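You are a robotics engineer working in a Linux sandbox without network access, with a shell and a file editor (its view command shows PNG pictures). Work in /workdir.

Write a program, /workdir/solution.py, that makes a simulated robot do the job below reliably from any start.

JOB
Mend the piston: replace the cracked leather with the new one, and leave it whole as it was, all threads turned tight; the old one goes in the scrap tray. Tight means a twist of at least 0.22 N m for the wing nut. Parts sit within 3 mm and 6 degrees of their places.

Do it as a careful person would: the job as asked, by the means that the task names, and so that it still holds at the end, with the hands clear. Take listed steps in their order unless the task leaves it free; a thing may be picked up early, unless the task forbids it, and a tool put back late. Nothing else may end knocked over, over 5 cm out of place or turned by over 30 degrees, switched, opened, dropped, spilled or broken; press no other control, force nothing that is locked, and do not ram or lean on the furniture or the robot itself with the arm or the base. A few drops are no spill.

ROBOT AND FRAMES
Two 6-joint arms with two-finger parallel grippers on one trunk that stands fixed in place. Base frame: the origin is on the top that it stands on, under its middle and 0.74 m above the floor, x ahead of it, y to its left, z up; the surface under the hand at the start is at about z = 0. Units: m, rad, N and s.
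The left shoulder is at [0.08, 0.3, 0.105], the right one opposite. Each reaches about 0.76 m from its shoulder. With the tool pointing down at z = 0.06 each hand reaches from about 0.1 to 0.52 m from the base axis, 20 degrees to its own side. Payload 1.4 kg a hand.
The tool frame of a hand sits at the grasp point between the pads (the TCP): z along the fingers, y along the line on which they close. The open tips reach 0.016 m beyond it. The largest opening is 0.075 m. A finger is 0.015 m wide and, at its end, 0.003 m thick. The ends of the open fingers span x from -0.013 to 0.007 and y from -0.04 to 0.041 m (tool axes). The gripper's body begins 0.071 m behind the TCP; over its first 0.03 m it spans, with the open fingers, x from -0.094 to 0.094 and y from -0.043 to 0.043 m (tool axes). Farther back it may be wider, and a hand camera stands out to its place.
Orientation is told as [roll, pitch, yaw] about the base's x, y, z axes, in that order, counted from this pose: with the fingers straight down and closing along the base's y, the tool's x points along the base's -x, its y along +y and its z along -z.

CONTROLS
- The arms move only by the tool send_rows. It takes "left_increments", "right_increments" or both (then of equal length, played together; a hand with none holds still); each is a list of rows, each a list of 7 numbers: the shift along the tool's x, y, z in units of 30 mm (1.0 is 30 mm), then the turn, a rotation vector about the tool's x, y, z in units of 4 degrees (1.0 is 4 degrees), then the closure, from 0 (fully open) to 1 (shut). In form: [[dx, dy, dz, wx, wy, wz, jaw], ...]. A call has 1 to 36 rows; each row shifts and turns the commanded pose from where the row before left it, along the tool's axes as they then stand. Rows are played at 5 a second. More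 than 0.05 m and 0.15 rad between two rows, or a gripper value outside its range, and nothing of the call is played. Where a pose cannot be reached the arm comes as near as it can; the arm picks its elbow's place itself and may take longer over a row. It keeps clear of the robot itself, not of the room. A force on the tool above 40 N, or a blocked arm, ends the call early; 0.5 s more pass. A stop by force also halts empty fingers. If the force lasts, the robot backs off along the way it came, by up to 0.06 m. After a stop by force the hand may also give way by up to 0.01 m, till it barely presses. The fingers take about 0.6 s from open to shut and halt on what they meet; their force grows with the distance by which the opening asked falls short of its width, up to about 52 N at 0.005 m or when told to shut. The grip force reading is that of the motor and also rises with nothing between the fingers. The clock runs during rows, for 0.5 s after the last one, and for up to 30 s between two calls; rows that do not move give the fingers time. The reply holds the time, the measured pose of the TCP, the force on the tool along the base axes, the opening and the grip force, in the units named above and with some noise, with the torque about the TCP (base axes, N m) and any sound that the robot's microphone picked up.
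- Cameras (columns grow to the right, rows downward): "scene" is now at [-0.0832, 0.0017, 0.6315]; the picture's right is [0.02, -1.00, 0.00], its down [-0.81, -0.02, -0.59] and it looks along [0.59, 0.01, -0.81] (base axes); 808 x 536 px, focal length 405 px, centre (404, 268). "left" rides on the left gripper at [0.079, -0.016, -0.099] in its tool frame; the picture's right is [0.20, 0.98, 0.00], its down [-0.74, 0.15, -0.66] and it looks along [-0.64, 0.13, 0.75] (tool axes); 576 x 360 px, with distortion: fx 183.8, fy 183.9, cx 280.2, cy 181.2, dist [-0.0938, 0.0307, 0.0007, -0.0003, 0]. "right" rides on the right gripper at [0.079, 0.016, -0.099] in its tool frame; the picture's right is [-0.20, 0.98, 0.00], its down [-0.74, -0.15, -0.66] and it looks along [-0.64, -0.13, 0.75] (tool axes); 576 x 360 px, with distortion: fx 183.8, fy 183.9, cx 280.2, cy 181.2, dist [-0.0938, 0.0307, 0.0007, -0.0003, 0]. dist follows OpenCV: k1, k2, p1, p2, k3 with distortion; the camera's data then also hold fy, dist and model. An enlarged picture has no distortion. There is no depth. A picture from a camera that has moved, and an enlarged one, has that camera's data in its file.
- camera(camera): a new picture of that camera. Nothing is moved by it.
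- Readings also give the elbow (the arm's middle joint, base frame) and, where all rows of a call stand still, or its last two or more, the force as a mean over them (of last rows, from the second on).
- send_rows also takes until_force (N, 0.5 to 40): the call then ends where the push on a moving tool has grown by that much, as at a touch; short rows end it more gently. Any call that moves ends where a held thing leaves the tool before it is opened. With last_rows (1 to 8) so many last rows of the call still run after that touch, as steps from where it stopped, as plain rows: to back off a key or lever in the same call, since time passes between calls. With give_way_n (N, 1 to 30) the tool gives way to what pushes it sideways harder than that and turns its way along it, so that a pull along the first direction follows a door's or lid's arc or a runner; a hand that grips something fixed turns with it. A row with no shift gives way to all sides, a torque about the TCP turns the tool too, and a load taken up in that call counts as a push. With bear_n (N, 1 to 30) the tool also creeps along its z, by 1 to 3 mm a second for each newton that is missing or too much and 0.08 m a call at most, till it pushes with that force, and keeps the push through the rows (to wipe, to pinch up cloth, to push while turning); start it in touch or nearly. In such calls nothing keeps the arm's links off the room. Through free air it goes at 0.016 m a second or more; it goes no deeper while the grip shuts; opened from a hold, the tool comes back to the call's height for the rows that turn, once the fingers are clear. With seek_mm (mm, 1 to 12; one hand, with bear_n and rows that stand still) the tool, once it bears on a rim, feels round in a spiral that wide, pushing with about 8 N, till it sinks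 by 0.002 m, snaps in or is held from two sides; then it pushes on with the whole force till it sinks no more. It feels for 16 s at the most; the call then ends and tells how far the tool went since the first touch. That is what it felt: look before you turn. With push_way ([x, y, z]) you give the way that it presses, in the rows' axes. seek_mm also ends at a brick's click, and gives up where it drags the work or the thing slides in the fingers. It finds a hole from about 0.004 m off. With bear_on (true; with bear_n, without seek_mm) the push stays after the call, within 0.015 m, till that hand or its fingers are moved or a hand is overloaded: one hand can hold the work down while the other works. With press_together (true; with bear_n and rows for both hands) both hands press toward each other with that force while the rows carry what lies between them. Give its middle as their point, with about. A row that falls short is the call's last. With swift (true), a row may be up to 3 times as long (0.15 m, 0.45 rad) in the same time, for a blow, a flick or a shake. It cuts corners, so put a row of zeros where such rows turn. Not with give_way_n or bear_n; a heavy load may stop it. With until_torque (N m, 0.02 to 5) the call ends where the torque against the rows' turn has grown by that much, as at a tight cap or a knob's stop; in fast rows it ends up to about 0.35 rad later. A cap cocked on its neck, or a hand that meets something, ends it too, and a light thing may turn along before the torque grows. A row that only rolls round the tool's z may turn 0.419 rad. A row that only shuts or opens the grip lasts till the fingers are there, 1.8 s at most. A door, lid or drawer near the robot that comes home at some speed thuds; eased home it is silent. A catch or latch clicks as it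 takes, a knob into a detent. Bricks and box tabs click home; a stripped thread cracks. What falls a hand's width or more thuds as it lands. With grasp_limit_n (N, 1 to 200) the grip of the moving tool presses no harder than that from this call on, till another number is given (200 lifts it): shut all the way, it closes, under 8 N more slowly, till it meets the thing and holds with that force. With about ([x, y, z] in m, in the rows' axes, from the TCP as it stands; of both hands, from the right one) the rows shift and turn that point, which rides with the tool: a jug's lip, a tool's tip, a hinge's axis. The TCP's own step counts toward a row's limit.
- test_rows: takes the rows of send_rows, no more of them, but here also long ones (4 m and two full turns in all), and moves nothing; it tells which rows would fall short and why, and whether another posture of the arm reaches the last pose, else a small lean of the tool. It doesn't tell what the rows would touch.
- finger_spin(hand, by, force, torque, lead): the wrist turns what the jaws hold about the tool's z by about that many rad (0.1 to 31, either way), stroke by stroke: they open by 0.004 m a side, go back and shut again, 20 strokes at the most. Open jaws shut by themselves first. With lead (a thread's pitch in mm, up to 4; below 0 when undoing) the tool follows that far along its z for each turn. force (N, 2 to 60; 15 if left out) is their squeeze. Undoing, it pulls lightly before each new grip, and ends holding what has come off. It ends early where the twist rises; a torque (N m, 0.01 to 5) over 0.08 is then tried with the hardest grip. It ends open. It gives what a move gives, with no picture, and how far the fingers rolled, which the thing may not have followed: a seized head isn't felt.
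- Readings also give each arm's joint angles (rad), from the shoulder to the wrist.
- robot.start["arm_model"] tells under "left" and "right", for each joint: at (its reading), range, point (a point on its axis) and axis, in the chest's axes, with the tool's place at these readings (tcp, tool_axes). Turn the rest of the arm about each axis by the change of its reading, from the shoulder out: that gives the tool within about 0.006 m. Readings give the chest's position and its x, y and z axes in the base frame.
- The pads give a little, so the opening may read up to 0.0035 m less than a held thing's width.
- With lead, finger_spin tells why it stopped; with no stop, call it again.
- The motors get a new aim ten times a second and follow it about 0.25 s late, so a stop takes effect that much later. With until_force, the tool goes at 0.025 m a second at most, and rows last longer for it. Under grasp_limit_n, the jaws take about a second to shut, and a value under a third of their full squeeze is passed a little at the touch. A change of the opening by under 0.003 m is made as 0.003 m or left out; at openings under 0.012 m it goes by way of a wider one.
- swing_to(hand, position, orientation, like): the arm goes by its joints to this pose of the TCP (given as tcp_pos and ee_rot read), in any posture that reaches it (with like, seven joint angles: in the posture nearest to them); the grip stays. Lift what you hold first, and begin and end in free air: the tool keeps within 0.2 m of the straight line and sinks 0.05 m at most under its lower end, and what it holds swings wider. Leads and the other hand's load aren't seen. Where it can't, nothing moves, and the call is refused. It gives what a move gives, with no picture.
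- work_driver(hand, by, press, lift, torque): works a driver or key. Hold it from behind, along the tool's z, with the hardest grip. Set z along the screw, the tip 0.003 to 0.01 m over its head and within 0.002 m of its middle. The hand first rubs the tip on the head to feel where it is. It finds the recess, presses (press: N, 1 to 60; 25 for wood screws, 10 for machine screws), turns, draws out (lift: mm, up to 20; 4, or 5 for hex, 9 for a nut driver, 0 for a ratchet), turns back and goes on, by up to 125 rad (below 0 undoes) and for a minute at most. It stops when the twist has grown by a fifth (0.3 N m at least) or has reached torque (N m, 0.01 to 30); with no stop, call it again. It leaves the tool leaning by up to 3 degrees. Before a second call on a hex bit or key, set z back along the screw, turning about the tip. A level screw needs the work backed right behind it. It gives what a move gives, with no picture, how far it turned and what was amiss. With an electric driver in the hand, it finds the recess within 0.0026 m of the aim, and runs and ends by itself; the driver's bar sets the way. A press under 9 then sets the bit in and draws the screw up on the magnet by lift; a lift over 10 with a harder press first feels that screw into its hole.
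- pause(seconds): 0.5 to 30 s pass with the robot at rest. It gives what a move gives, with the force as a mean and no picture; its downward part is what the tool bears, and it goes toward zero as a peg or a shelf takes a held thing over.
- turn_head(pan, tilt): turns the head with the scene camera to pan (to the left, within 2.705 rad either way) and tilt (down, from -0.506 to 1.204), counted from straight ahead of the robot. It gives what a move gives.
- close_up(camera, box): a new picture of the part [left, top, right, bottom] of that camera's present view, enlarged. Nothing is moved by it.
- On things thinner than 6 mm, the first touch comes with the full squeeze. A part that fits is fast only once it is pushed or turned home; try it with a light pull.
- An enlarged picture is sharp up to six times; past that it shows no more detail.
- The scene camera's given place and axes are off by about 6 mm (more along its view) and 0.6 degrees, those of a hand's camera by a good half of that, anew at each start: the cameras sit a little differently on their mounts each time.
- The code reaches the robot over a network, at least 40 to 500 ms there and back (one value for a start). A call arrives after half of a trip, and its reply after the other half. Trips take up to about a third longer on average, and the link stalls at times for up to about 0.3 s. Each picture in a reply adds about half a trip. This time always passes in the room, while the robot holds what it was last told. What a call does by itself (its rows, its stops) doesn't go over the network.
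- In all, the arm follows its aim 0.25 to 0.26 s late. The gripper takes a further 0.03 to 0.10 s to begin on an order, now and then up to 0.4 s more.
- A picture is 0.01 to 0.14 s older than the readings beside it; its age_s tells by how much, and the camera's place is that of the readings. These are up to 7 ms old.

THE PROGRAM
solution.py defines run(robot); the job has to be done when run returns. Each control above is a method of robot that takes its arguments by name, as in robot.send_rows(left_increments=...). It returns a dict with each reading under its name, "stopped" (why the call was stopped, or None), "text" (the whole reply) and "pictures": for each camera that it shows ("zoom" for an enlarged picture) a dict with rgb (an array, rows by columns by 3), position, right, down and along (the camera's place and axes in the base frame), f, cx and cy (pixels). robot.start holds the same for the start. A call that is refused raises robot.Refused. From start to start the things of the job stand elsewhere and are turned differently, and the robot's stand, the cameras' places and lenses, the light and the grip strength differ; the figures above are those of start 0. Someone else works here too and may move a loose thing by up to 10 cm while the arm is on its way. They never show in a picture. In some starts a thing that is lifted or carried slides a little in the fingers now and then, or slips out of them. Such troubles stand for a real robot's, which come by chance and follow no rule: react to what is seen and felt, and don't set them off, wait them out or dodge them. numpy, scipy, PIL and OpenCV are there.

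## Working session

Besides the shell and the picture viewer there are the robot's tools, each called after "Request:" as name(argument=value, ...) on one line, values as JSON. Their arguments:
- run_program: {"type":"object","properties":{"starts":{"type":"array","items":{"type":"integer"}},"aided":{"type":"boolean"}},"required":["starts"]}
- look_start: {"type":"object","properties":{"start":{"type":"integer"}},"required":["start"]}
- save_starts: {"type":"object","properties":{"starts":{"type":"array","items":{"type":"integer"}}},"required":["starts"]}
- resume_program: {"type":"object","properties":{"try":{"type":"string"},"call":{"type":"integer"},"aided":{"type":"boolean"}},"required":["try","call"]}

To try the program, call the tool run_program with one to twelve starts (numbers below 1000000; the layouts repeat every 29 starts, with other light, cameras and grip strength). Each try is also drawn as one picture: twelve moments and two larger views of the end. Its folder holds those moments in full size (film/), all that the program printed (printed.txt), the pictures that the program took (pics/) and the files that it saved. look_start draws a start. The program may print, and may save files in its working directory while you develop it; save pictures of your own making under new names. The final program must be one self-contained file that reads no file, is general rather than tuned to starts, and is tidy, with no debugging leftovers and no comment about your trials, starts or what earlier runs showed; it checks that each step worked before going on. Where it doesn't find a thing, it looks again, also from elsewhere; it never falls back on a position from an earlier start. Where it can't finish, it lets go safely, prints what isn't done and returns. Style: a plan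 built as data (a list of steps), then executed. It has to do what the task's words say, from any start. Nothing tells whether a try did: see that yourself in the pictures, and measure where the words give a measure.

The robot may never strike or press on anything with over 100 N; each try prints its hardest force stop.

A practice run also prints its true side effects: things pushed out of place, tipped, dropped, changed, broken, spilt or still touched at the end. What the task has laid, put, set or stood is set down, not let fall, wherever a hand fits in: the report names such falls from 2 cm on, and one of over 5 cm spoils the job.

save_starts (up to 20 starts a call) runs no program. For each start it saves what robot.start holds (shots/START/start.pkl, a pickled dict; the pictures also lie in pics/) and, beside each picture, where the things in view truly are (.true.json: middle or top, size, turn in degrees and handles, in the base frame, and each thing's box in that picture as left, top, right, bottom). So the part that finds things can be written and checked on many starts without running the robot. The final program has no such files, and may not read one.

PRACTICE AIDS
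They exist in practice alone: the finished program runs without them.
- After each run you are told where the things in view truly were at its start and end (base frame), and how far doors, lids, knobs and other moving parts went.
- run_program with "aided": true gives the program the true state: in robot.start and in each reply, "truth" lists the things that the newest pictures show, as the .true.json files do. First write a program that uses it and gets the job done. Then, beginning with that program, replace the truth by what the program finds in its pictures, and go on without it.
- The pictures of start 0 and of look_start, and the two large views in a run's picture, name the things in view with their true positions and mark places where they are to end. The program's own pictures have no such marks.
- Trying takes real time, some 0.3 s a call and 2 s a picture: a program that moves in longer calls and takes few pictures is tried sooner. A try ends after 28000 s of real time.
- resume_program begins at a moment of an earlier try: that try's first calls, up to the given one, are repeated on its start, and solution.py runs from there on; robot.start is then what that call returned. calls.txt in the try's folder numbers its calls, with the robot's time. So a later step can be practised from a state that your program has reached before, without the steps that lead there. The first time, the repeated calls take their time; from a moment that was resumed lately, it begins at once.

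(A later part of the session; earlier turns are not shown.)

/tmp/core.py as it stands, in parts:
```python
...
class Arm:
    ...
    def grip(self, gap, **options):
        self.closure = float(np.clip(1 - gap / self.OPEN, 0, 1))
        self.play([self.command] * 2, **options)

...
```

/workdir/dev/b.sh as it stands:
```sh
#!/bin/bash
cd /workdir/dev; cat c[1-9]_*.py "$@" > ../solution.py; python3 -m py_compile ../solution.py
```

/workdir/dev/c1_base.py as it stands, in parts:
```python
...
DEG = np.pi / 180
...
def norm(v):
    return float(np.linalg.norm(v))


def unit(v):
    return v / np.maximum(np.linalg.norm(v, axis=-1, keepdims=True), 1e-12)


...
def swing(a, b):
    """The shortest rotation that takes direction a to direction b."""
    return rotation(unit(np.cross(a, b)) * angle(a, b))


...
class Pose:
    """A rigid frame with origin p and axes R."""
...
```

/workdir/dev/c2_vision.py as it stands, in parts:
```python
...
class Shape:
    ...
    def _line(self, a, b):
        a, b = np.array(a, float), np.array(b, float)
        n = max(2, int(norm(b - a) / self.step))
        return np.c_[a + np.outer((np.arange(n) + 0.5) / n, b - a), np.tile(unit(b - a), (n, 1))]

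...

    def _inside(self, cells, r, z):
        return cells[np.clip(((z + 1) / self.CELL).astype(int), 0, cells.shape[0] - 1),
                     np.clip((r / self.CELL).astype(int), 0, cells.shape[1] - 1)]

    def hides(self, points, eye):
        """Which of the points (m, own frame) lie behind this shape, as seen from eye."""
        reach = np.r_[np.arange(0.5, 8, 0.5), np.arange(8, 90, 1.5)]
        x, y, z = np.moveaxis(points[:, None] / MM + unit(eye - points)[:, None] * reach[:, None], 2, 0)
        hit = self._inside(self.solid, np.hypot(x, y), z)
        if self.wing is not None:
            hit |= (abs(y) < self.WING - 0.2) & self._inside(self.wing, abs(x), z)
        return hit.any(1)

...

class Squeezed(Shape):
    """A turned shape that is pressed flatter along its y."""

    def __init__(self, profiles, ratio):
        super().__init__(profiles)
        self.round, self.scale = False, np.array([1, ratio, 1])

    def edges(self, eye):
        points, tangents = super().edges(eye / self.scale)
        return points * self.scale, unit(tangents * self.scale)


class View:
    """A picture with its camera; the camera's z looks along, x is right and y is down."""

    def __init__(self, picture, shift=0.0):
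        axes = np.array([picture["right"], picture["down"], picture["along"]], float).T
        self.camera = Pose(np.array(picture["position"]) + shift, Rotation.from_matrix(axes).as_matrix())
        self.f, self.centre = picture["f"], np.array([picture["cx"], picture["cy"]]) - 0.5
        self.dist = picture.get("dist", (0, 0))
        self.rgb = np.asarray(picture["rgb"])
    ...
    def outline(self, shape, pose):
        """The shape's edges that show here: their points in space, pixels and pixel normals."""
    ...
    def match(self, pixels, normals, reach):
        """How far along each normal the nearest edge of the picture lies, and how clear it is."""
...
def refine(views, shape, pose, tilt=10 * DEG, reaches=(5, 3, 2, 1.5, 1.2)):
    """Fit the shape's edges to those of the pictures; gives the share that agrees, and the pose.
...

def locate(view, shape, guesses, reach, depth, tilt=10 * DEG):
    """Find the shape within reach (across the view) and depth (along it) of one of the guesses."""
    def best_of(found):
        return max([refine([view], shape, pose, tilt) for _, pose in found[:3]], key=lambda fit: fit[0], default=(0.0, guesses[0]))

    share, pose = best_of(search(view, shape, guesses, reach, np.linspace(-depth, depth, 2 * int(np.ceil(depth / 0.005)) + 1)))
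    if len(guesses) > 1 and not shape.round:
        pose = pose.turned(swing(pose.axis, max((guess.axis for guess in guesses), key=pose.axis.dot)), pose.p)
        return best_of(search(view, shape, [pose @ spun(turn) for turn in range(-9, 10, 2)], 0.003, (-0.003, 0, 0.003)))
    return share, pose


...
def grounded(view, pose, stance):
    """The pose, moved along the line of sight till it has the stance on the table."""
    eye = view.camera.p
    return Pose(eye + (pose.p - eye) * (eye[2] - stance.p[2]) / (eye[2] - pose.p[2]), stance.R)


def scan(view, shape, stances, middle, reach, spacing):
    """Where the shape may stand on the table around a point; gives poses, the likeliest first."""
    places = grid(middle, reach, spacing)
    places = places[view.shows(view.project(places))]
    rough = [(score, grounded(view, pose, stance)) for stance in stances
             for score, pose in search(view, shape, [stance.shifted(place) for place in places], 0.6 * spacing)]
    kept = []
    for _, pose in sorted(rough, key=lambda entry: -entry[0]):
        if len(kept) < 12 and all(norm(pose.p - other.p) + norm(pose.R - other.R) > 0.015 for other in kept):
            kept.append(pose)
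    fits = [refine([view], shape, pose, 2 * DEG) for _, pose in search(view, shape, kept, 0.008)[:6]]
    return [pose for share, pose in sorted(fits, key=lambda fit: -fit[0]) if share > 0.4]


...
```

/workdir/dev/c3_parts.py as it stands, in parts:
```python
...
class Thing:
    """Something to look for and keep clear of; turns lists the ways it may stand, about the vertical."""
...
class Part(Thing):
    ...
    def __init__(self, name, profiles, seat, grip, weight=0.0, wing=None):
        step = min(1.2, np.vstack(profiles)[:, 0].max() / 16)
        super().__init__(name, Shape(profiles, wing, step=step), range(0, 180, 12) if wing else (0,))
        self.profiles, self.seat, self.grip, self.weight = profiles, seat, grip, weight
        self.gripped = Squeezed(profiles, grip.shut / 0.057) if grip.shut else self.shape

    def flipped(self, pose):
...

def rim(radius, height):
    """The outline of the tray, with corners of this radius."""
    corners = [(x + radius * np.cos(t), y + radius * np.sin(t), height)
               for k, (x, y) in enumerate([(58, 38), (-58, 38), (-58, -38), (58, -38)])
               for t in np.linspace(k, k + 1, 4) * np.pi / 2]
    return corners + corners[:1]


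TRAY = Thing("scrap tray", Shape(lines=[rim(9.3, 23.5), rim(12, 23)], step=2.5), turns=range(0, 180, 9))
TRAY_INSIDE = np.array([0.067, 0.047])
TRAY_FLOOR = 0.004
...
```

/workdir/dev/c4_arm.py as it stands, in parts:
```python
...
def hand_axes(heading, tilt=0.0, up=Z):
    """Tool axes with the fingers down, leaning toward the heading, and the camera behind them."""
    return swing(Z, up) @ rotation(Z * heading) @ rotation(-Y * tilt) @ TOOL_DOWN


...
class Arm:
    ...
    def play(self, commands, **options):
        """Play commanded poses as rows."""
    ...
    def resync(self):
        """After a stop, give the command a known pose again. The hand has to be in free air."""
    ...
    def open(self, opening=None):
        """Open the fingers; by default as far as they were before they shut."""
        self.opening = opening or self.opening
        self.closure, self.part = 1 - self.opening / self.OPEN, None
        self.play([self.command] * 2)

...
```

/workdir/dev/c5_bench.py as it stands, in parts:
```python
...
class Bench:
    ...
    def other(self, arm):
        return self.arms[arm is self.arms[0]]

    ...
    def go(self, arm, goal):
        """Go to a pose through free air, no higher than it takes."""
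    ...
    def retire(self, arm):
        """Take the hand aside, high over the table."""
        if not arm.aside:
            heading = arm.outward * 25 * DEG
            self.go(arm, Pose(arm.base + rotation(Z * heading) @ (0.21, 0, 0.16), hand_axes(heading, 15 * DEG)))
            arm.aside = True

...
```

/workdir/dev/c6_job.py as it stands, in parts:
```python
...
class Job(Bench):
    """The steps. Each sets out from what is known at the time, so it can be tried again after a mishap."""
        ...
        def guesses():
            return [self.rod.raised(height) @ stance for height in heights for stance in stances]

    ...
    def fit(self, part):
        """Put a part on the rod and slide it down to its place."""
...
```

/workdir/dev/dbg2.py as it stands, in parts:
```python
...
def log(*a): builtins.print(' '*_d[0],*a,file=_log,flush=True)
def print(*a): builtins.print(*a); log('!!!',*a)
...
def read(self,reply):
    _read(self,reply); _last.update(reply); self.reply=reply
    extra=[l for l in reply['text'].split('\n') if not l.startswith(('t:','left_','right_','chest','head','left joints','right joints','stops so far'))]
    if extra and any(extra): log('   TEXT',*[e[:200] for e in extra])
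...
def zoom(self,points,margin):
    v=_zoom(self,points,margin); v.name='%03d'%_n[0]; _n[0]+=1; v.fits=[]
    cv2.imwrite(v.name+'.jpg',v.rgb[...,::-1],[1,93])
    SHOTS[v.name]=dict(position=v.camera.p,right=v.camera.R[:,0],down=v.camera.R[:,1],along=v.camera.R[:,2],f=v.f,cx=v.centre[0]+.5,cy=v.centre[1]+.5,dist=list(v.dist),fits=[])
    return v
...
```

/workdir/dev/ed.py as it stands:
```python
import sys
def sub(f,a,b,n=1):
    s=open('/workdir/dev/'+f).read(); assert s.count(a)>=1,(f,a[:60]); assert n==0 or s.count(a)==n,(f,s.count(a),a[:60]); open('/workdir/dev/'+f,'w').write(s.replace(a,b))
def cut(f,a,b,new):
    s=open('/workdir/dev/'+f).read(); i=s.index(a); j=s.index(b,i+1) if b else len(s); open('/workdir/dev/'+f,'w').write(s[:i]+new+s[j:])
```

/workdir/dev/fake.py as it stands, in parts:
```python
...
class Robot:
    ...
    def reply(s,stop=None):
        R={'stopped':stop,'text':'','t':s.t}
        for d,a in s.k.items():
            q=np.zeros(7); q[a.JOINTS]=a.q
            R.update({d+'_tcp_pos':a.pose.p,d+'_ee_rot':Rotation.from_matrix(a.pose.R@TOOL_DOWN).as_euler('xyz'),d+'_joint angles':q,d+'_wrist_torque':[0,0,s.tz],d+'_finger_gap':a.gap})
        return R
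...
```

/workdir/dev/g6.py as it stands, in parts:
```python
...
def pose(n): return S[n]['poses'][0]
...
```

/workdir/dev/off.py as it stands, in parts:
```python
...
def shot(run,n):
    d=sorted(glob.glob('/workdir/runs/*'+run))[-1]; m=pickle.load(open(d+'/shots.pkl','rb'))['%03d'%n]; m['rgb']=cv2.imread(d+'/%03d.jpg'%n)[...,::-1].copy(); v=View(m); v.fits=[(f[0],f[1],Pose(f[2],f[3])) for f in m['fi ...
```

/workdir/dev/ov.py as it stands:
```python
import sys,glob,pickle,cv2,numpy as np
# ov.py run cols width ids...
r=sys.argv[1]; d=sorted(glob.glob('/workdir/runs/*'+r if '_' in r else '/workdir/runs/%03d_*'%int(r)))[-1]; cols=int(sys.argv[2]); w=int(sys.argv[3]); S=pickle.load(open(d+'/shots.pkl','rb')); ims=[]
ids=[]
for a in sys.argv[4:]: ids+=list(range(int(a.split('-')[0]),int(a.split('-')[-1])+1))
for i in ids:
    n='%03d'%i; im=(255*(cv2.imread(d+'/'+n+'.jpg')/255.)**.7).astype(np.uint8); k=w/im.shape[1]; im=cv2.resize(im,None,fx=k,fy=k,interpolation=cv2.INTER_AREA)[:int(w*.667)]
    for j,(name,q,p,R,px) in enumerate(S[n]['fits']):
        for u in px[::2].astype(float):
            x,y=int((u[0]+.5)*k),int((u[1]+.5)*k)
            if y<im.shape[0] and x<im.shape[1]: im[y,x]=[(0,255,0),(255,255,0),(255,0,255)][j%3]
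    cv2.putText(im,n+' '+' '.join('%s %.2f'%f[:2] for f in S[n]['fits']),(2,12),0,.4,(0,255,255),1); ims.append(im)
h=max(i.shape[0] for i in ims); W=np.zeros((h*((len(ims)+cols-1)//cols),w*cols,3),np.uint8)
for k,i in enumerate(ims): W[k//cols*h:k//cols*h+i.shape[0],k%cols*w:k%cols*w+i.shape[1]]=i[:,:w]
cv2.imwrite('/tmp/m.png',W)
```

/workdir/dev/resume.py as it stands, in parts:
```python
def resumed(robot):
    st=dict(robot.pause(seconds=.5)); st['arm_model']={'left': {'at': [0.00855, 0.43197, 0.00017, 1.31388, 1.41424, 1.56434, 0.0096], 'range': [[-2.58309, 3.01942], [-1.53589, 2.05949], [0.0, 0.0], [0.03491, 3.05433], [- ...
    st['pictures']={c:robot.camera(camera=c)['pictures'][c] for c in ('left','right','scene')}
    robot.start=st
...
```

View /tmp/m.png

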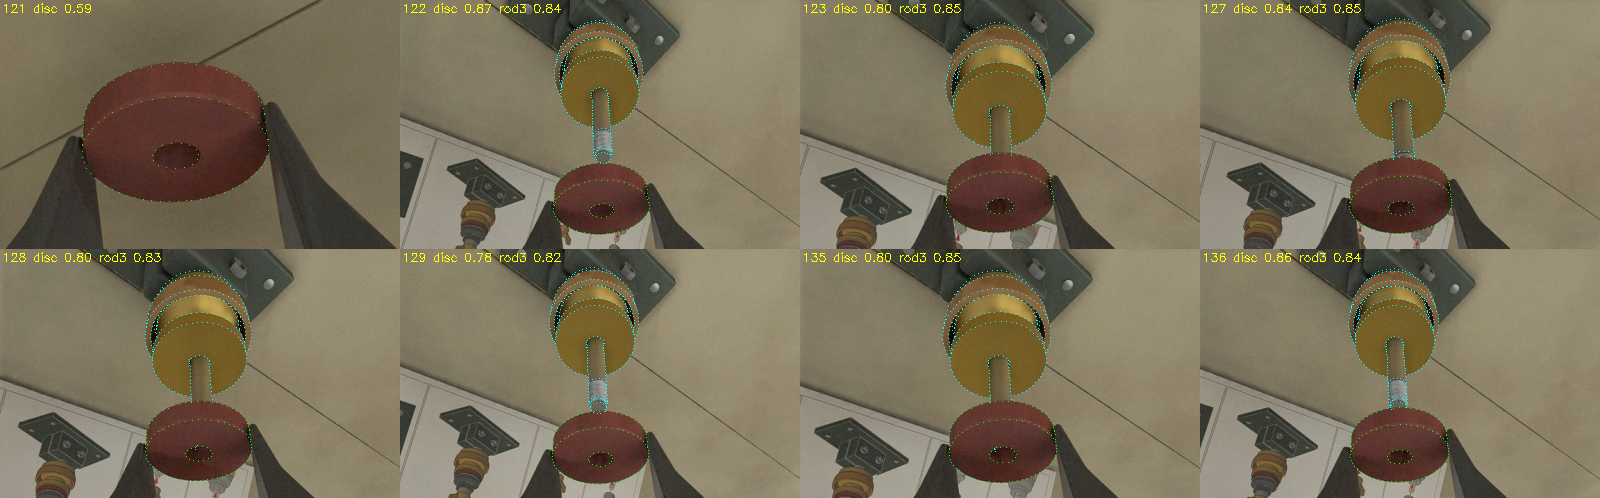

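```bash
cd /workdir/runs; grep -n -E "mv r|TEXT" 025_start34/log.txt | awk 'NR%9==0 || /TEXT/' | cut -c1-110 | head -40; grep TEXT 025_start34/log.txt | cut -c1-400
```

```text
47:      mv r 7 P[290 -57 157] err [-0.3 -0.1 -1.3] 0.8 F [ 1.6  0.5 -0.5] Tz -0.06 gap 22.9 sl 0.03
71:      mv r 24 P[290 -57 160] err [ 0.7 -0.1  0.1] 0.8 F [1.6 0.2 2. ] Tz -0.08 gap 22.9 sl 0.03
95:      mv r 24 P[290 -57 162] err [ 0.8 -1.   1.3] 0.8 F [1.2 0.5 1. ] Tz -0.06 gap 22.9 sl 0.03
119:      mv r 24 P[290 -57 165] err [ 0.3  0.1 -0.6] 0.6 F [2.  0.9 1.9] Tz -0.04 gap 22.9 sl 0.03
147:       mv r 24 P[293 -53 164] err [1.1 0.2 0.6] 0.3 F [3.  1.7 3.4] Tz 0.03 gap 74.6 sl 0.03
170:      mv r 1 P[ 361 -201   21] err [-0.6  0.1 -1.9] 0.4 F [-2.1 -0.6  0.2] Tz 0.03 gap 22.9 sl 0.65
192:      mv r 21 P[ 398 -360   50] err [-1.8  0.9 -0.1] 0.5 F [ 0.3 -0.3  0.9] Tz -0.01 gap 19.8 sl 0.25
203:      mv r 2 P[ 398 -360   10] err [-1.4  0.3  6.1] 0.6 F [-1.2 -0.2  7.6] Tz 0.02 gap 19.8 sl 0.99
228:      mv r 5 P[ 158 -476   46] err [-0.6  1.7  1.8] 0.3 F [-0.5  0.2  0.7] Tz -0.04 gap 27.1 sl 0.61
237:      mv r 1 P[ 158 -476   29] err [-1.1  0.9  0.8] 0.2 F [ 0.2  0.  -2.6] Tz -0.03 gap 27.1 sl 0.55
262:      mv r 1 P[ 314 -436   34] err [-2.5 -0.1  0.8] 0.5 F [-0.4  1.1  0.3] Tz -0.03 gap 41.3 sl 0.88
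271:      mv r 1 P[ 312 -436   16] err [-0.4 -0.3  0.4] 0.2 F [ 0.6  0.8 -1.8] Tz -0.01 gap 41.3 sl 0.84
304:     TEXT stopped in row 5 (left hand): the held thing left the tool; the commanded pose is now the measur
317:      mv r 39 P[ 399 -497   69] err [-4.1 -4.1  5. ] 1.4 F [-0.1  1.1 -1.2] Tz -0.04 gap 47.2 sl 0.15
328:      mv r 2 P[ 396 -498   26] err [-3.4 -3.4  7.7] 0.9 F [0.1 0.1 3.3] Tz 0.01 gap 47.2 sl 0.89
364:     mv r 2 P[ 166 -119   19] err [-6.6 -7.2 -2. ] 2.3 F [-2.1 -2.1  1.5] Tz 0.01 gap 75.0 sl 0.49
381:     mv r 2 P[ 243 -307   23] err [-6.8 -2.6  1.6] 1.7 F [0.5 0.2 0.5] Tz -0.01 gap 51.4 sl 0.52
399:     mv r 2 P[232  82  21] err [-5.6 -3.9 -0.7] 1.4 F [-1.2 -1.8  3.4] Tz -0.03 gap 24.0 sl 1.08
432:    mv r 6 P[268 -39 163] err [-1.1 -0.7  0.3] 1.0 F [1.7 0.9 0.9] Tz 0.06 gap 3.4 sl 0.60
463:     mv r 6 P[ 394 -502   33] err [-5.7 -2.9  1.5] 1.4 F [0.1 0.4 0.5] Tz 0.00 gap 72.1 sl 0.76
494:     mv r 1 P[287 -59 190] err [-1.6 -1.  -1. ] 0.7 F [ 0.7  1.2 -0.7] Tz -0.02 gap 47.3 sl 0.25
521:    mv r 12 P[286 -59 193] err [-3.  -3.2 -3.3] 1.7 F [-2.5 -0.6 -1.7] Tz -0.05 gap 72.2 sl 0.27
550:     mv r 5 P[281 -61 180] err [-1.6 -4.2 -4.1] 1.7 F [1.4 1.6 1.3] Tz 0.01 gap 41.3 sl 0.18
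582:    mv r 4 P[280 -65 196] err [-2.1 -3.3 -4.7] 1.7 F [-1.6 -1.2 -2.3] Tz 0.03 gap 41.1 sl 0.24
614:     mv r 22 P[283 -62 167] err [-3.3 -1.9  4.6] 0.5 F [0.8 0.7 5.2] Tz 0.02 gap 41.1 sl 0.33
650:    mv r 5 P[283 -62 167] err [-4.3 -3.6  5.1] 0.8 F [-0.2  0.4  5.3] Tz 0.02 gap 41.1 sl 0.29
682:     mv r 2 P[284 -62 180] err [-1.9 -3.3 -4.7] 1.7 F [0.2 1.6 2.3] Tz -0.02 gap 41.1 sl 0.25
714:     mv r 5 P[282 -62 181] err [-3.6 -4.2 -3.4] 1.8 F [1.4 1.5 1.4] Tz -0.01 gap 41.1 sl 0.14
746:    mv r 3 P[279 -65 196] err [-3.8 -5.1 -4.9] 1.8 F [-1.4 -2.  -1.6] Tz 0.05 gap 41.1 sl 0.23
778:     mv r 22 P[282 -61 168] err [-3.8 -3.   4.5] 0.3 F [1.7 0.1 5.9] Tz 0.04 gap 41.1 sl 0.25
802:     mv r 30 P[ 250 -389  160] err [-3.7 -6.3  2.9] 1.8 F [ 1.1 -0.7  1.3] Tz -0.04 gap 68.1 sl 0.10
     TEXT stopped in row 5 (left hand): the held thing left the tool; the commanded pose is now the measured one
```

```bash
cd /workdir/dev; cat resume.py; cat last.sh; grep -n -E " (49[0-9]|50[0-4])\.[0-9] s" ../runs/025_start31/calls.txt; ls ../runs/025_start31 | grep -v jpg; ls ../runs/025_start31/pics | head -3;  ls ../runs/025_start31/pics | wc -l
```

```text
def resumed(robot):
    st=dict(robot.pause(seconds=.5)); st['arm_model']={'left': {'at': [0.00855, 0.43197, 0.00017, 1.31388, 1.41424, 1.56434, 0.0096], 'range': [[-2.58309, 3.01942], [-1.53589, 2.05949], [0.0, 0.0], [0.03491, 3.05433], [-1.53589, 1.53589], [0.03491, 3.10669], [-2.05949, 2.05949]], 'point': [[0.06, 0.3, -0.0409], [0.08, 0.2998, 0.0], [0.08, 0.2998, 0.0], [0.1905, 0.2989, 0.2398], [0.4422, 0.2967, 0.2562], [0.4803, 0.2964, 0.1815], [0.4402, 0.2965, 0.1469]], 'axis': [[0.0, 0.0, -1.0], [0.0085, 1.0, 0.0], [0.0, 0.0, 0.0], [0.0085, 1.0, 0.0], [0.0085, 1.0, 0.0], [0.9998, -0.0085, -0.0185], [0.0186, 0.0063, 0.9998]],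 'slides': [False, False, False, False, False, False, False], 'tcp': [0.3938, 0.2957, 0.0167], 'tool_axes': [[-0.9998, -0.001, 0.0186], [-0.0011, 1.0, -0.0062], [-0.0186, -0.0063, -0.9998]]}, 'right': {'at': [0.00768, 0.44436, 0.0, 1.28491, 1.42855, 1.56382, 0.01414], 'range': [[-2.58309, 3.01942], [-1.53589, 2.05949], [0.0, 0.0], [0.03491, 3.05433], [-1.53589, 1.53589], [0.03491, 3.10669], [-2.05949, 2.05949]], 'point': [[0.06, -0.3, -0.0409], [0.08, -0.2998, 0.0], [0.08, -0.2998, 0.0], [0.1935, -0.2989, 0.2384], [0.4449, -0.297, 0.259], [0.4832, -0.2967, 0.1844], [0.4431, -0.2968, 0.1497]], 'axis': [[0.0, 0.0, 1.0], [-0.0077, 1.0, 0.0], [0.0, 0.0, 0.0], [-0.0077, 1.0, 0.0], [-0.0077, 1.0, 0.0], [-0.9998, -0.0077, 0.0162], [-0.0163, 0.0069, -0.9998]], 'slides': [False, False, False, False, False, False, False], 'tcp': [0.397, -0.2956, 0.0195], 'tool_axes': [[-0.9998, 0.0064, 0.0163], [0.0065, 1.0, 0.0068], [-0.0163, 0.0069, -0.9998]]}}
    st['pictures']={c:robot.camera(camera=c)['pictures'][c] for c in ('left','right','scene')}
    robot.start=st
def sync(a,pose):
    r=a.robot.swing_to(hand=a.side,position=[float(v) for v in pose.p],orientation=[float(v) for v in Rotation.from_matrix(pose.R@TOOL_DOWN).as_euler('xyz')])
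    a.read(r); a.command=pose; show(a,'sync',pose)
#!/bin/bash
n=$(ls -d /workdir/runs/* | tail -1 | xargs basename | cut -c1-3); for d in /workdir/runs/${n}_*; do echo "== $d"; cat $d/log.txt; done
239:239 491.3 s send_rows
240:240 492.9 s send_rows
241:241 494.8 s send_rows
242:242 496.7 s send_rows
243:243 500.6 s send_rows
244:244 500.8 s close_up
245:245 502.9 s send_rows
calls.txt
film
film.png
log.txt
pics
printed.txt
shots.pkl
solution.py
000_left.json
000_left.png
000_right.json
292
```

```bash
cd /workdir/dev; cat > x1.py <<'E'
def run(robot):
    resumed(robot); job=Job(robot); a=job.arms[1]; a.closure=1-.053/.075; a.adrift=True; a.resync()
    def rep(w):
        log(w,'gap %.1f'%(a.gap*1e3),a.reply['right_gripper_force']); a.zoom(a.pose(np.array([[0,0,.01]])),.045)
    rep('start')
    for g in (.047,.041):
        a.closure=1-g/.075; a.play([a.command]*3); rep(g)
    for f in (3,5):
        a.closure=1; a.play([a.command]*2,grasp_limit_n=f); rep(f); a.play([a.command]*5); rep(f)
    job.retire(a); rep('retired')
    job.go(a,Pose((.3,-.3,.05),hand_axes(0,25*DEG))); rep('low')
    for f in (8,15,30):
        a.closure=1; a.play([a.command]*8,grasp_limit_n=f); rep(f)
    a.open(.064); rep('open'); pickle.dump(SHOTS,open('shots.pkl','wb'))
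E
./b.sh dbg2.py resume.py x1.py
```

```text
(no output)
```

Request:
resume_program(try="025_start31", call=245)

```text
start 31: the program ran to its end; ended at 538 s after 30 calls; force stops 0; side effects: wj worn is still touched; wj valve seat is still touched; picture: runs/026_start31/film.png
truly, at the start (base frame, m): new leather middle [0.162, 0.165, 0.008], turned -50.0 degrees; brass valve seat middle [0.29, 0.15, 0.084], turned -90.0 degrees; red valve disc middle [0.29, 0.15, 0.104], turned -90.0 degrees; iron valve weight middle [0.29, 0.15, 0.119], turned -90.0 degrees; steel collar middle [0.29, 0.15, 0.136], turned -90.0 degrees; wing nut middle [0.29, 0.15, 0.154], turned -90.0 degrees; cracked leather middle [0.29, 0.15, 0.073], turned -90.0 degrees; scrap top [0.37, -0.1, 0.004], turned -90.0 degrees; piston leaflet middle [0.575, 0.19, 0.133], turned -98.0 degrees; scrap tray middle [0.37, -0.1, 0.012], turned -90.0 degrees; seedling pot middle [0.65, -0.44, 0.043], turned 0.0 degrees
truly, at the end (base frame, m): new leather middle [0.162, 0.165, 0.008], turned -50.0 degrees; brass valve seat middle [0.281, -0.027, 0.179], turned 2.0 degrees; red valve disc middle [0.244, 0.005, 0.005], turned -161.0 degrees; steel collar middle [0.164, 0.046, 0.006], turned -124.0 degrees; cracked leather middle [0.309, -0.321, 0.027], turned -13.0 degrees; scrap top [0.37, -0.1, 0.004], turned -90.0 degrees; scrap tray middle [0.37, -0.1, 0.012], turned -90.0 degrees; piston leaflet middle [0.575, 0.19, 0.133], turned -98.0 degrees; seedling pot middle [0.65, -0.44, 0.043], turned 0.0 degrees
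```

```bash
cd /workdir/dev; cat ../runs/026_start31/log.txt | cut -c1-130; python3 ov.py 026_start31 5 320 0-12
```

```text
 start gap 52.9 0.1
 0.047 gap 46.9 0.4
 0.041 gap 40.9 0.0
 3 gap 10.4 27.0
 3 gap 11.6 2.9
 5 gap 12.0 4.4
 5 gap 12.1 5.0
 > go right P[ 250 -389  160] t=518/525
    mv r 26 P[ 250 -389  160] err [ 1.4  4.9 -4.4] 0.6 F [ 0.6  0.4 -0.7] Tz 0.00 gap 12.1 sl 0.14
 retired gap 12.1 5.2
 > go right P[ 300 -300   50] t=525/536
    mv r 10 P[ 300 -300   50] err [-1.9 -0.2  0.9] 0.2 F [-0.1 -1.3  0.4] Tz 0.00 gap 12.1 sl 0.29
 low gap 12.1 4.9
 8 gap 12.1 5.2
 15 gap 11.9 14.7
 30 gap 11.7 32.4
 open gap 64.2 0.0
```

View /tmp/m.png

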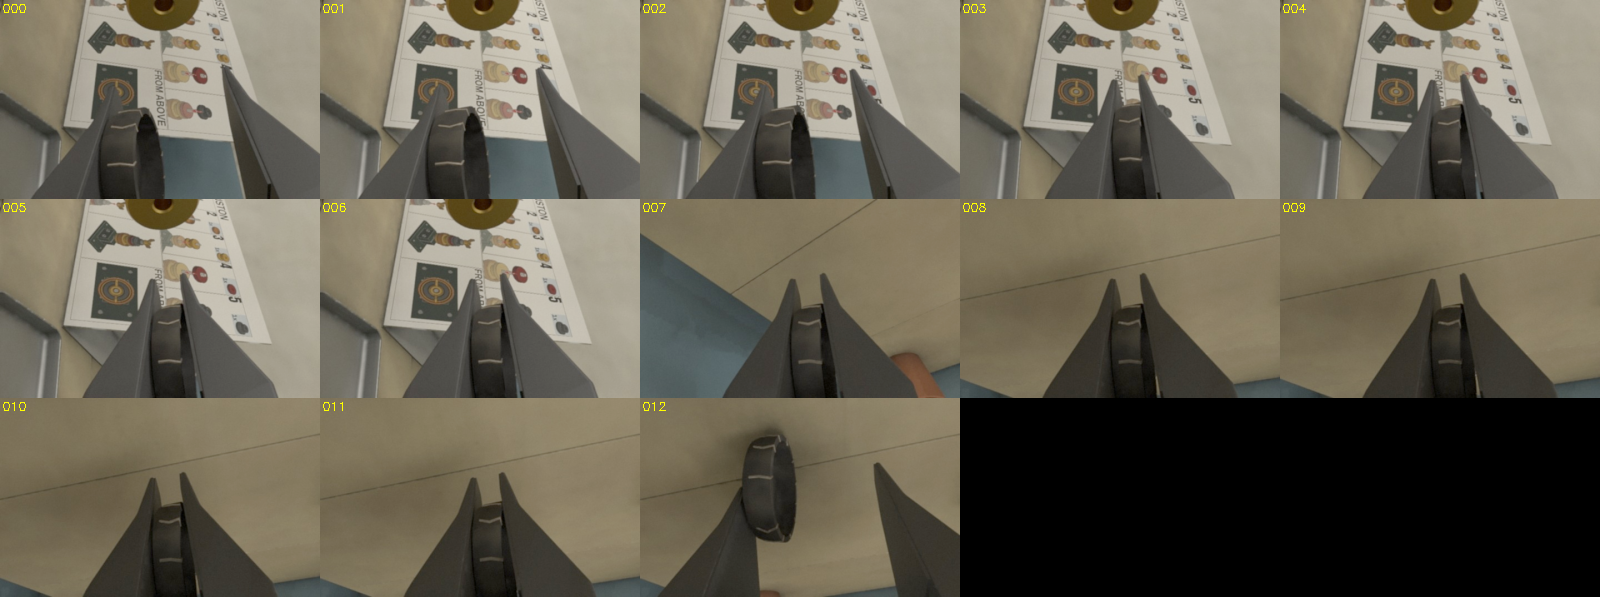

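```bash
cd /workdir/runs; for s in 34 36; do awk '/< meeting/{p=1} p' 025_start$s/log.txt | grep -E "mv|shut|pair" | cut -c1-120 | head -17 | tail -14; echo; done; cat 016_start0/log.txt | cut -c1-150 | tail -14; cat 015_start0/log.txt | cut -c1-150 | tail -12; cd ../dev; python3 - <<'E'
import cv2,numpy as np
R='/workdir/runs/025_start'
ims=[cv2.resize((255*(cv2.imread(R+a)/255.)**.6).astype(np.uint8),(533,333)) for a in ('31/072.jpg','31/073.jpg','36/064.jpg','34/065.jpg','34/068.jpg','34/075.jpg')]
cv2.imwrite('/tmp/m.png',np.vstack([np.hstack(ims[:3]),np.hstack(ims[3:])]))
E
```

```text
    see 062 pair 0.60 at [344.2 -35.7 154.6] d [-13.4   9.1  -4.3] ax [-0.3  3.1]
    mv l 11 P[340 -11 153] err [ 0.4 -0.8 -1.9] 0.4 F [-1.3  0.7  1.1] Tz -0.01 gap 75.0 sl 0.19
    see 063 pair 0.59 at [344.  -35.7 154.6] d [-0.3  0.1  0.1] ax [-0.2  0.4]
    mv l 5 P[340 -33 155] err [ 0.1  0.2 -0.5] 0.3 F [-1.3  1.3  0.4] Tz -0.02 gap 75.0 sl 0.19
    see 064 pair 0.57 at [343.8 -35.9 154. ] d [-0.2 -0.6  0.1] ax [-0.1  0.1]
    mv l 1 P[340 -33 154] err [ 1.  -0.2 -0.6] 0.2 F [-0.8  0.5  0.3] Tz 0.00 gap 75.0 sl 0.19
    shut gap 55.2 15.8
    mv l 3 P[340 -21 153] err [-0.8  0.2 -0.8] 0.1 F [ 1.6 -0.8 -0.9] Tz 0.02 gap 52.2 sl 0.18
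    mv l 14 P[340   7 151] err [-0.2  2.3 -1.2] 0.2 F [ 2.3 -1.7 -0.5] Tz 0.04 gap 52.2 sl 0.14
    see 065 pair 0.59 at [356.9 -40.  141.8] d [-1.  -3.9  0.1] ax [0.  0.3]
    mv l 3 P[340  36 150] err [-1.1  2.1  0.2] 0.2 F [ 1.3 -0.4 -1.5] Tz 0.00 gap 52.2 sl 0.12
      mv l 31 P[250 389 160] err [-0.5 -0.3 -0.6] 0.4 F [0.7 0.4 1.1] Tz 0.06 gap 52.2 sl 0.18
      mv r 39 P[ 399 -497   69] err [-4.1 -4.1  5. ] 1.4 F [-0.1  1.1 -1.2] Tz -0.04 gap 47.2 sl 0.15
      mv r 5 P[ 396 -498   50] err [-3.1 -3.2  5.1] 1.3 F [-0.1  0.4 -1.6] Tz 0.00 gap 47.2 sl 0.75

    see 061 pair 0.61 at [221.9  -0.1 223.4] d [-19.1   0.1   0.9] ax [-1.9 -0.9]
    mv r 11 P[219 -25 223] err [ 1.   0.3 -2.2] 0.4 F [-0.4 -2.5 -0.7] Tz 0.00 gap 75.2 sl 0.21
    see 062 pair 0.60 at [224.1   0.9 229.1] d [ 2.4 -5.6  1. ] ax [-0.4 -1.4]
    mv r 5 P[220  -2 229] err [ 1.1  0.3 -1.1] 0.4 F [-1.1 -1.4  0.2] Tz 0.00 gap 75.2 sl 0.23
    see 063 pair 0.55 at [225.7   1.  229. ] d [1.6 0.1 0. ] ax [ 0.2 -0.5]
    mv r 1 P[222  -2 229] err [ 0.5  0.1 -1.8] 0.4 F [-0.2 -0.4  1.5] Tz 0.02 gap 75.2 sl 0.26
    shut gap 53.2 0.0
    mv r 4 P[222  -8 229] err [-1.2 -0.1 -5. ] 0.7 F [0.  1.8 0.8] Tz -0.05 gap 53.2 sl 0.25
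    mv r 4 P[222 -14 229] err [-0.  -0.1  0.7] 0.2 F [ 1.2  1.3 -0.4] Tz -0.02 gap 53.6 sl 0.24
    mv r 14 P[224 -41 227] err [-1.   0.4 -0.5] 0.6 F [ 1.5  1.3 -0.7] Tz 0.00 gap 53.6 sl 0.20
    see 064 pair 0.53 at [240.9  -0.8 222.4] d [-0.1  1.5  0.1] ax [-0.1 -0. ]
    mv r 4 P[225 -71 226] err [-1.6 -0.3 -0.7] 0.6 F [ 1.5  1.3 -1.1] Tz 0.01 gap 53.6 sl 0.17
      mv r 21 P[ 250 -389  160] err [-1.2  1.9 -1.4] 0.4 F [-1.   1.2 -1.5] Tz -0.01 gap 53.6 sl 0.16
      mv l 37 P[280 476  71] err [1.5 3.5 5.7] 0.7 F [ 0.3  0.5 -1.1] Tz -0.01 gap 46.4 sl 0.13

   a t 590.8 p [316.3  28.7 195.6]  F [ 0.7  0.1 -1.5] T [-0.01 -0.03  0.  ] gap 46.8 26.0 
009_leather 0.35 d [ 2.34 -1.6  -4.15] ax [ 0.6  -0.08]
d [-5.78  2.12 -3.53] ax [19.11  0.5 ]
010_held 0.77 d [ 0.26 -0.13 -0.45] ax [-0.08 -0.06]
[('brass', [0.309, 0.009, 0.204], 4.0, 92), ('crack', [0.312, -0.047, 0.207], -9.0, 83)]
011_leather 0.3 d [-4.91 -1.68  2.21] ax [-0.26 -0.11]
touch t 602.5 p [ 368.  -101.    24.4]  F [-1.1 -0.3 -1.1] T [ 0.06 -0.03 -0.01] gap 51.4 1.0 stopped in row 10 (right hand): the force on the tool ch
012_leather 0.37 d [2.2  2.99 8.26] ax [ 0.85 -0.53]
over t 618.4 p [347.4 492.6  54.1] err [-2.6  2.6  3.1] [1.16 1.38 0.59] F [ 0.6 -0.3 -0.1] T [-0.07  0.03  0.02] gap 46.8 26.2 
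[  5.2   1.7 -16.   23.5  33.6   4.4] [  0.   -12.39 -10.71 -13.     1.67  -0.4 ]
013_held 0.76 d [-1.36 -1.91  1.92] ax [ 0.05 -0.03]
touch t 621.7 p [338.2 489.9  31.2]  F [-0.7 -0.1 -0.3] T [ 0.02 -0.05 -0.01] gap 46.8 26.0 stopped in row 8 (left hand): the force on the tool change
014_parked 0.89 d [-13.47  -1.17   0.15] ax [2.5  1.41]
[('new l', [0.374, 0.094, 0.008], -98.0, 0), ('brass', [0.339, 0.496, 0.015], -23.0, 0), ('crack', [0.369, -0.099, 0.012], 89.0, 180)]
   a t 590.9 p [314.   28.  183.9]  F [ 0.4 -0.7 -0.1] T [0.13 0.05 0.05] gap 47.0 26.7 
pull t 592.7 p [298.9 -24.7 201.6]  F [ 0.5  3.2 -0.7] T [ 0.2  -0.02  0.  ] gap 46.6 14.3 
   a t 592.7 p [313.2  27.  183.1]  F [-0.2 -1.9 -0.2] T [-0.14  0.04 -0.02] gap 47.0 27.8 
pull t 595.4 p [300.2 -32.5 198.4]  F [0.1 2.2 0. ] T [-0.07  0.02  0.01] gap 31.0 9.2 
   a t 595.4 p [312.6  26.7 184.9]  F [-0.4 -1.2 -0.2] T [-0.01  0.02 -0.04] gap 47.0 27.0 
pull t 597.3 p [301.  -35.3 198.6]  F [1.2 0.  0.7] T [-0.03  0.03 -0.02] gap 30.0 11.0 
   a t 597.3 p [312.7  26.8 185.2]  F [-0.7 -0.6 -2.1] T [0.02 0.01 0.01] gap 47.0 26.8 
pull t 599.2 p [300.8 -39.  199. ]  F [ 1.1  1.  -0.8] T [ 0.05  0.01 -0.04] gap 30.0 11.5 
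   a t 599.2 p [312.7  26.9 185.1]  F [ 0.  -0.2 -0.2] T [ 0.05 -0.01 -0.01] gap 47.0 26.6 
pull t 601.0 p [302.  -43.7 199.5]  F [ 1.1  0.3 -0.5] T [ 0.01 -0.02  0.01] gap 30.0 10.8 
   a t 601.0 p [312.7  26.9 185. ]  F [-0.4  0.  -1.6] T [ 0.02 -0.03 -0.02] gap 47.0 27.5 
[('brass', [0.305, 0.004, 0.195], 15.0, 99), ('crack', [0.309, -0.032, 0.189], -6.0, 84)]
```

View /tmp/m.png

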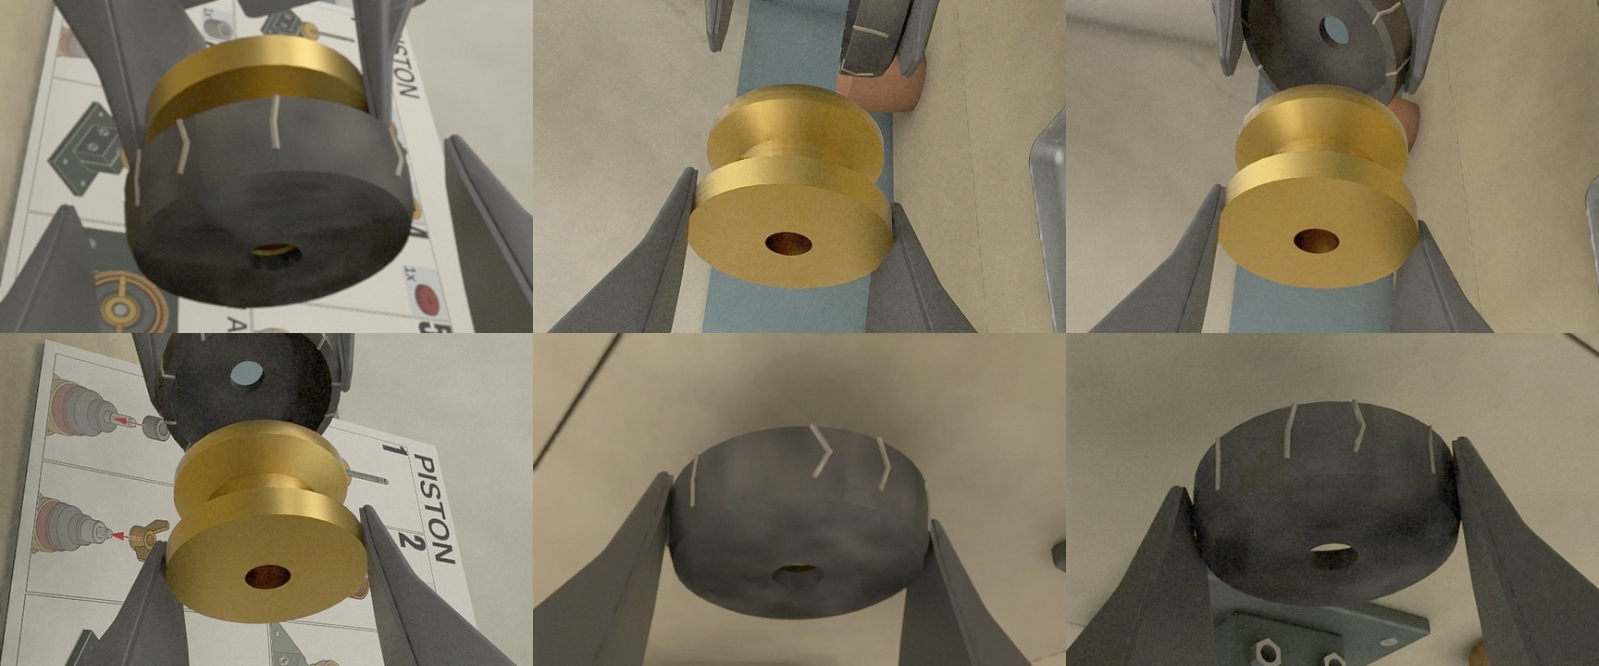

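```bash
cd /workdir/dev; python3 ov.py 025_start31 3 530 76 99 100 103 106 ; cp /tmp/m.png /tmp/a.png; python3 ov.py 025_start38 3 530 73 74 86;  python3 -c "
import cv2,numpy as np
cv2.imwrite('/tmp/m.png',np.vstack([cv2.imread('/tmp/%s.png'%k) for k in 'am']))"
```

```text
(no output)
```

View /tmp/m.png

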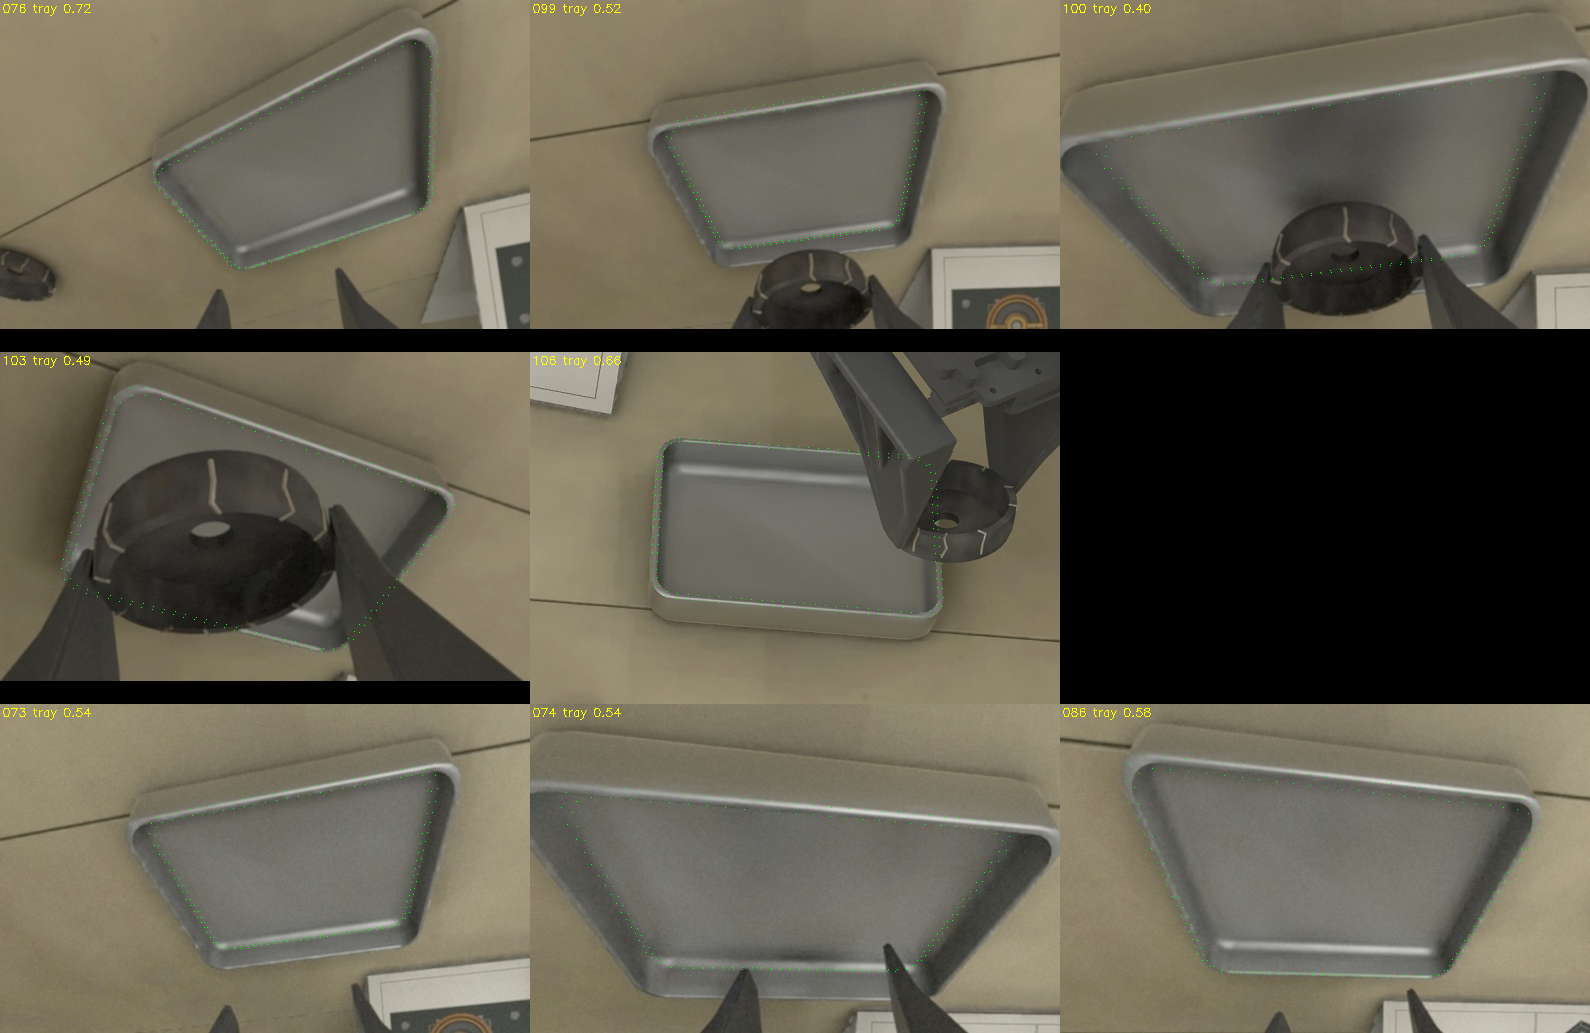

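```bash
cd /workdir/dev; cp c?_*.py bak/a/; python3 - <<'E'
from ed import *
f='c2_vision.py'
cut(f,'class Squeezed','class View','''class Basin(Shape):
    """A profile that runs round a rectangle instead of an axis; core is half its length and width."""

    def __init__(self, profile, core, step):
        self.core = np.array(core)
        super().__init__([profile], step=step)
        self.round = False

    def _circle(self, r, z):
        corners = [(*(self.core * signs + r * np.array([np.cos(t), np.sin(t)])), z)
                   for k, signs in enumerate([(1, 1), (-1, 1), (-1, -1), (1, -1)]) for t in np.linspace(k, k + 1, 4) * np.pi / 2]
        return np.vstack([self._line(a, b) for a, b in zip(corners, corners[1:] + corners[:1])])

    def _outlines(self, eye):
        return []

    def _radius(self, x, y):
        return np.hypot(np.maximum(abs(x) - self.core[0], 0), np.maximum(abs(y) - self.core[1], 0))


''')
sub(f,'''    def _inside(self, cells, r, z):''','''    def _radius(self, x, y):
        return np.hypot(x, y)

    def _inside(self, cells, r, z):''')
sub(f,'hit = self._inside(self.solid, np.hypot(x, y), z)','hit = self._inside(self.solid, self._radius(x, y), z)')
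sub(f,'''def locate(view''','''def distinct(found, count, least):
    """The first poses of a search that differ from one another."""
    kept = []
    for _, pose in found:
        if len(kept) < count and all(norm(pose.p - other.p) + 0.03 * norm(pose.R - other.R) > least for other in kept):
            kept.append(pose)
    return kept


def locate(view''')
sub(f,'''        return max([refine([view], shape, pose, tilt) for _, pose in found[:3]], key=lambda fit: fit[0], default=(0.0, guesses[0]))''',
'''        poses = [pose for _, pose in found[:2]] + distinct(found, 4, 0.4 * reach)[1:]
        return max([refine([view], shape, pose, tilt) for pose in poses], key=lambda fit: fit[0], default=(0.0, guesses[0]))''')
sub(f,'''    kept = []
    for _, pose in sorted(rough, key=lambda entry: -entry[0]):
        if len(kept) < 12 and all(norm(pose.p - other.p) + norm(pose.R - other.R) > 0.015 for other in kept):
            kept.append(pose)
''','''    kept = distinct(sorted(rough, key=lambda entry: -entry[0]), 12, 0.012)
''')
cut('c3_parts.py','def rim(','TRAY_INSIDE','''TRAY = Thing("scrap tray", Basin([(0, 0), (12, 1), (12, 23), (9.3, 23.5), (7, 5), (0, 4)], (58, 38), step=2.5), turns=range(0, 180, 9))
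''')
sub('c3_parts.py','''        self.gripped = Squeezed(profiles, grip.shut / 0.057) if grip.shut else self.shape
''','')
E
cat > /tmp/t.py <<'E'
exec(open('/workdir/dev/off.py').read())
old=Basin([(0,0),(12,0),(12,23),(9.3,23.5),(9.3,4),(0,4)],(58,38),2.5); keep=old.fixed[:,2]>20; old.fixed=old.fixed[keep]
P=[('024_start36',5),('024_start31',5),('025_start31',76),('025_start31',77),('025_start38',87),('025_start34',76),('025_start34',79),('025_start36',67)]
V=[]
for r,n in P:
    v=shot(r,n); g=v.fits[0][2]
    if r[:3]=='024': g=grounded(v,g,Pose(R=swing(g.axis,Z)@g.R))
    q,p=locate(v,old,[g],.005,.005); V.append((v,p))
full=Basin([(0,0),(12,0),(12,23),(9.3,23.5),(9.3,7),(6,4),(0,4)],(58,38),2.5)
import copy
for z in (0,1.5,3,4,5,6,7,8,22,23,24):
    row=[]
    for r in (4,5,6,7,8,9,10,11,12,13):
        s=copy.copy(full); s.fixed=full._circle(r,z); s.hides=lambda p,e,z=z,r=r: full.hides(p+(Z*.0025 if r<10 and z<20 else 0)+(unit(e-p)*.006),e); o=[]
        for v,p in V:
            pts,px,nm=v.outline(s,p)
            if len(px)>10: m,c=v.match(px,nm,1.5); o.append((c*(abs(m)<1.2)).mean())
        row.append(np.mean(o) if o else 0)
    print(z,np.array(row))
E
python3 /tmp/t.py
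```

```text
0 [0.22 0.24 0.23 0.26 0.42 0.38 0.27 0.51 0.47 0.17]
1.5 [0.22 0.28 0.27 0.3  0.41 0.26 0.44 0.46 0.42 0.37]
3 [0.25 0.25 0.35 0.29 0.42 0.34 0.31 0.49 0.3  0.37]
4 [0.18 0.32 0.35 0.35 0.51 0.31 0.25 0.3  0.41 0.46]
5 [0.27 0.37 0.42 0.41 0.45 0.25 0.21 0.18 0.49 0.47]
6 [0.42 0.42 0.44 0.28 0.39 0.25 0.18 0.23 0.32 0.49]
7 [0.46 0.35 0.3  0.32 0.4  0.27 0.26 0.21 0.19 0.31]
8 [0.29 0.29 0.3  0.38 0.43 0.33 0.19 0.09 0.12 0.24]
22 [0.21 0.14 0.21 0.2  0.19 0.2  0.59 0.57 0.54 0.55]
23 [0.2  0.15 0.19 0.18 0.15 0.49 0.49 0.57 0.84 0.34]
24 [0.19 0.13 0.15 0.22 0.31 0.63 0.49 0.58 0.38 0.31]
```

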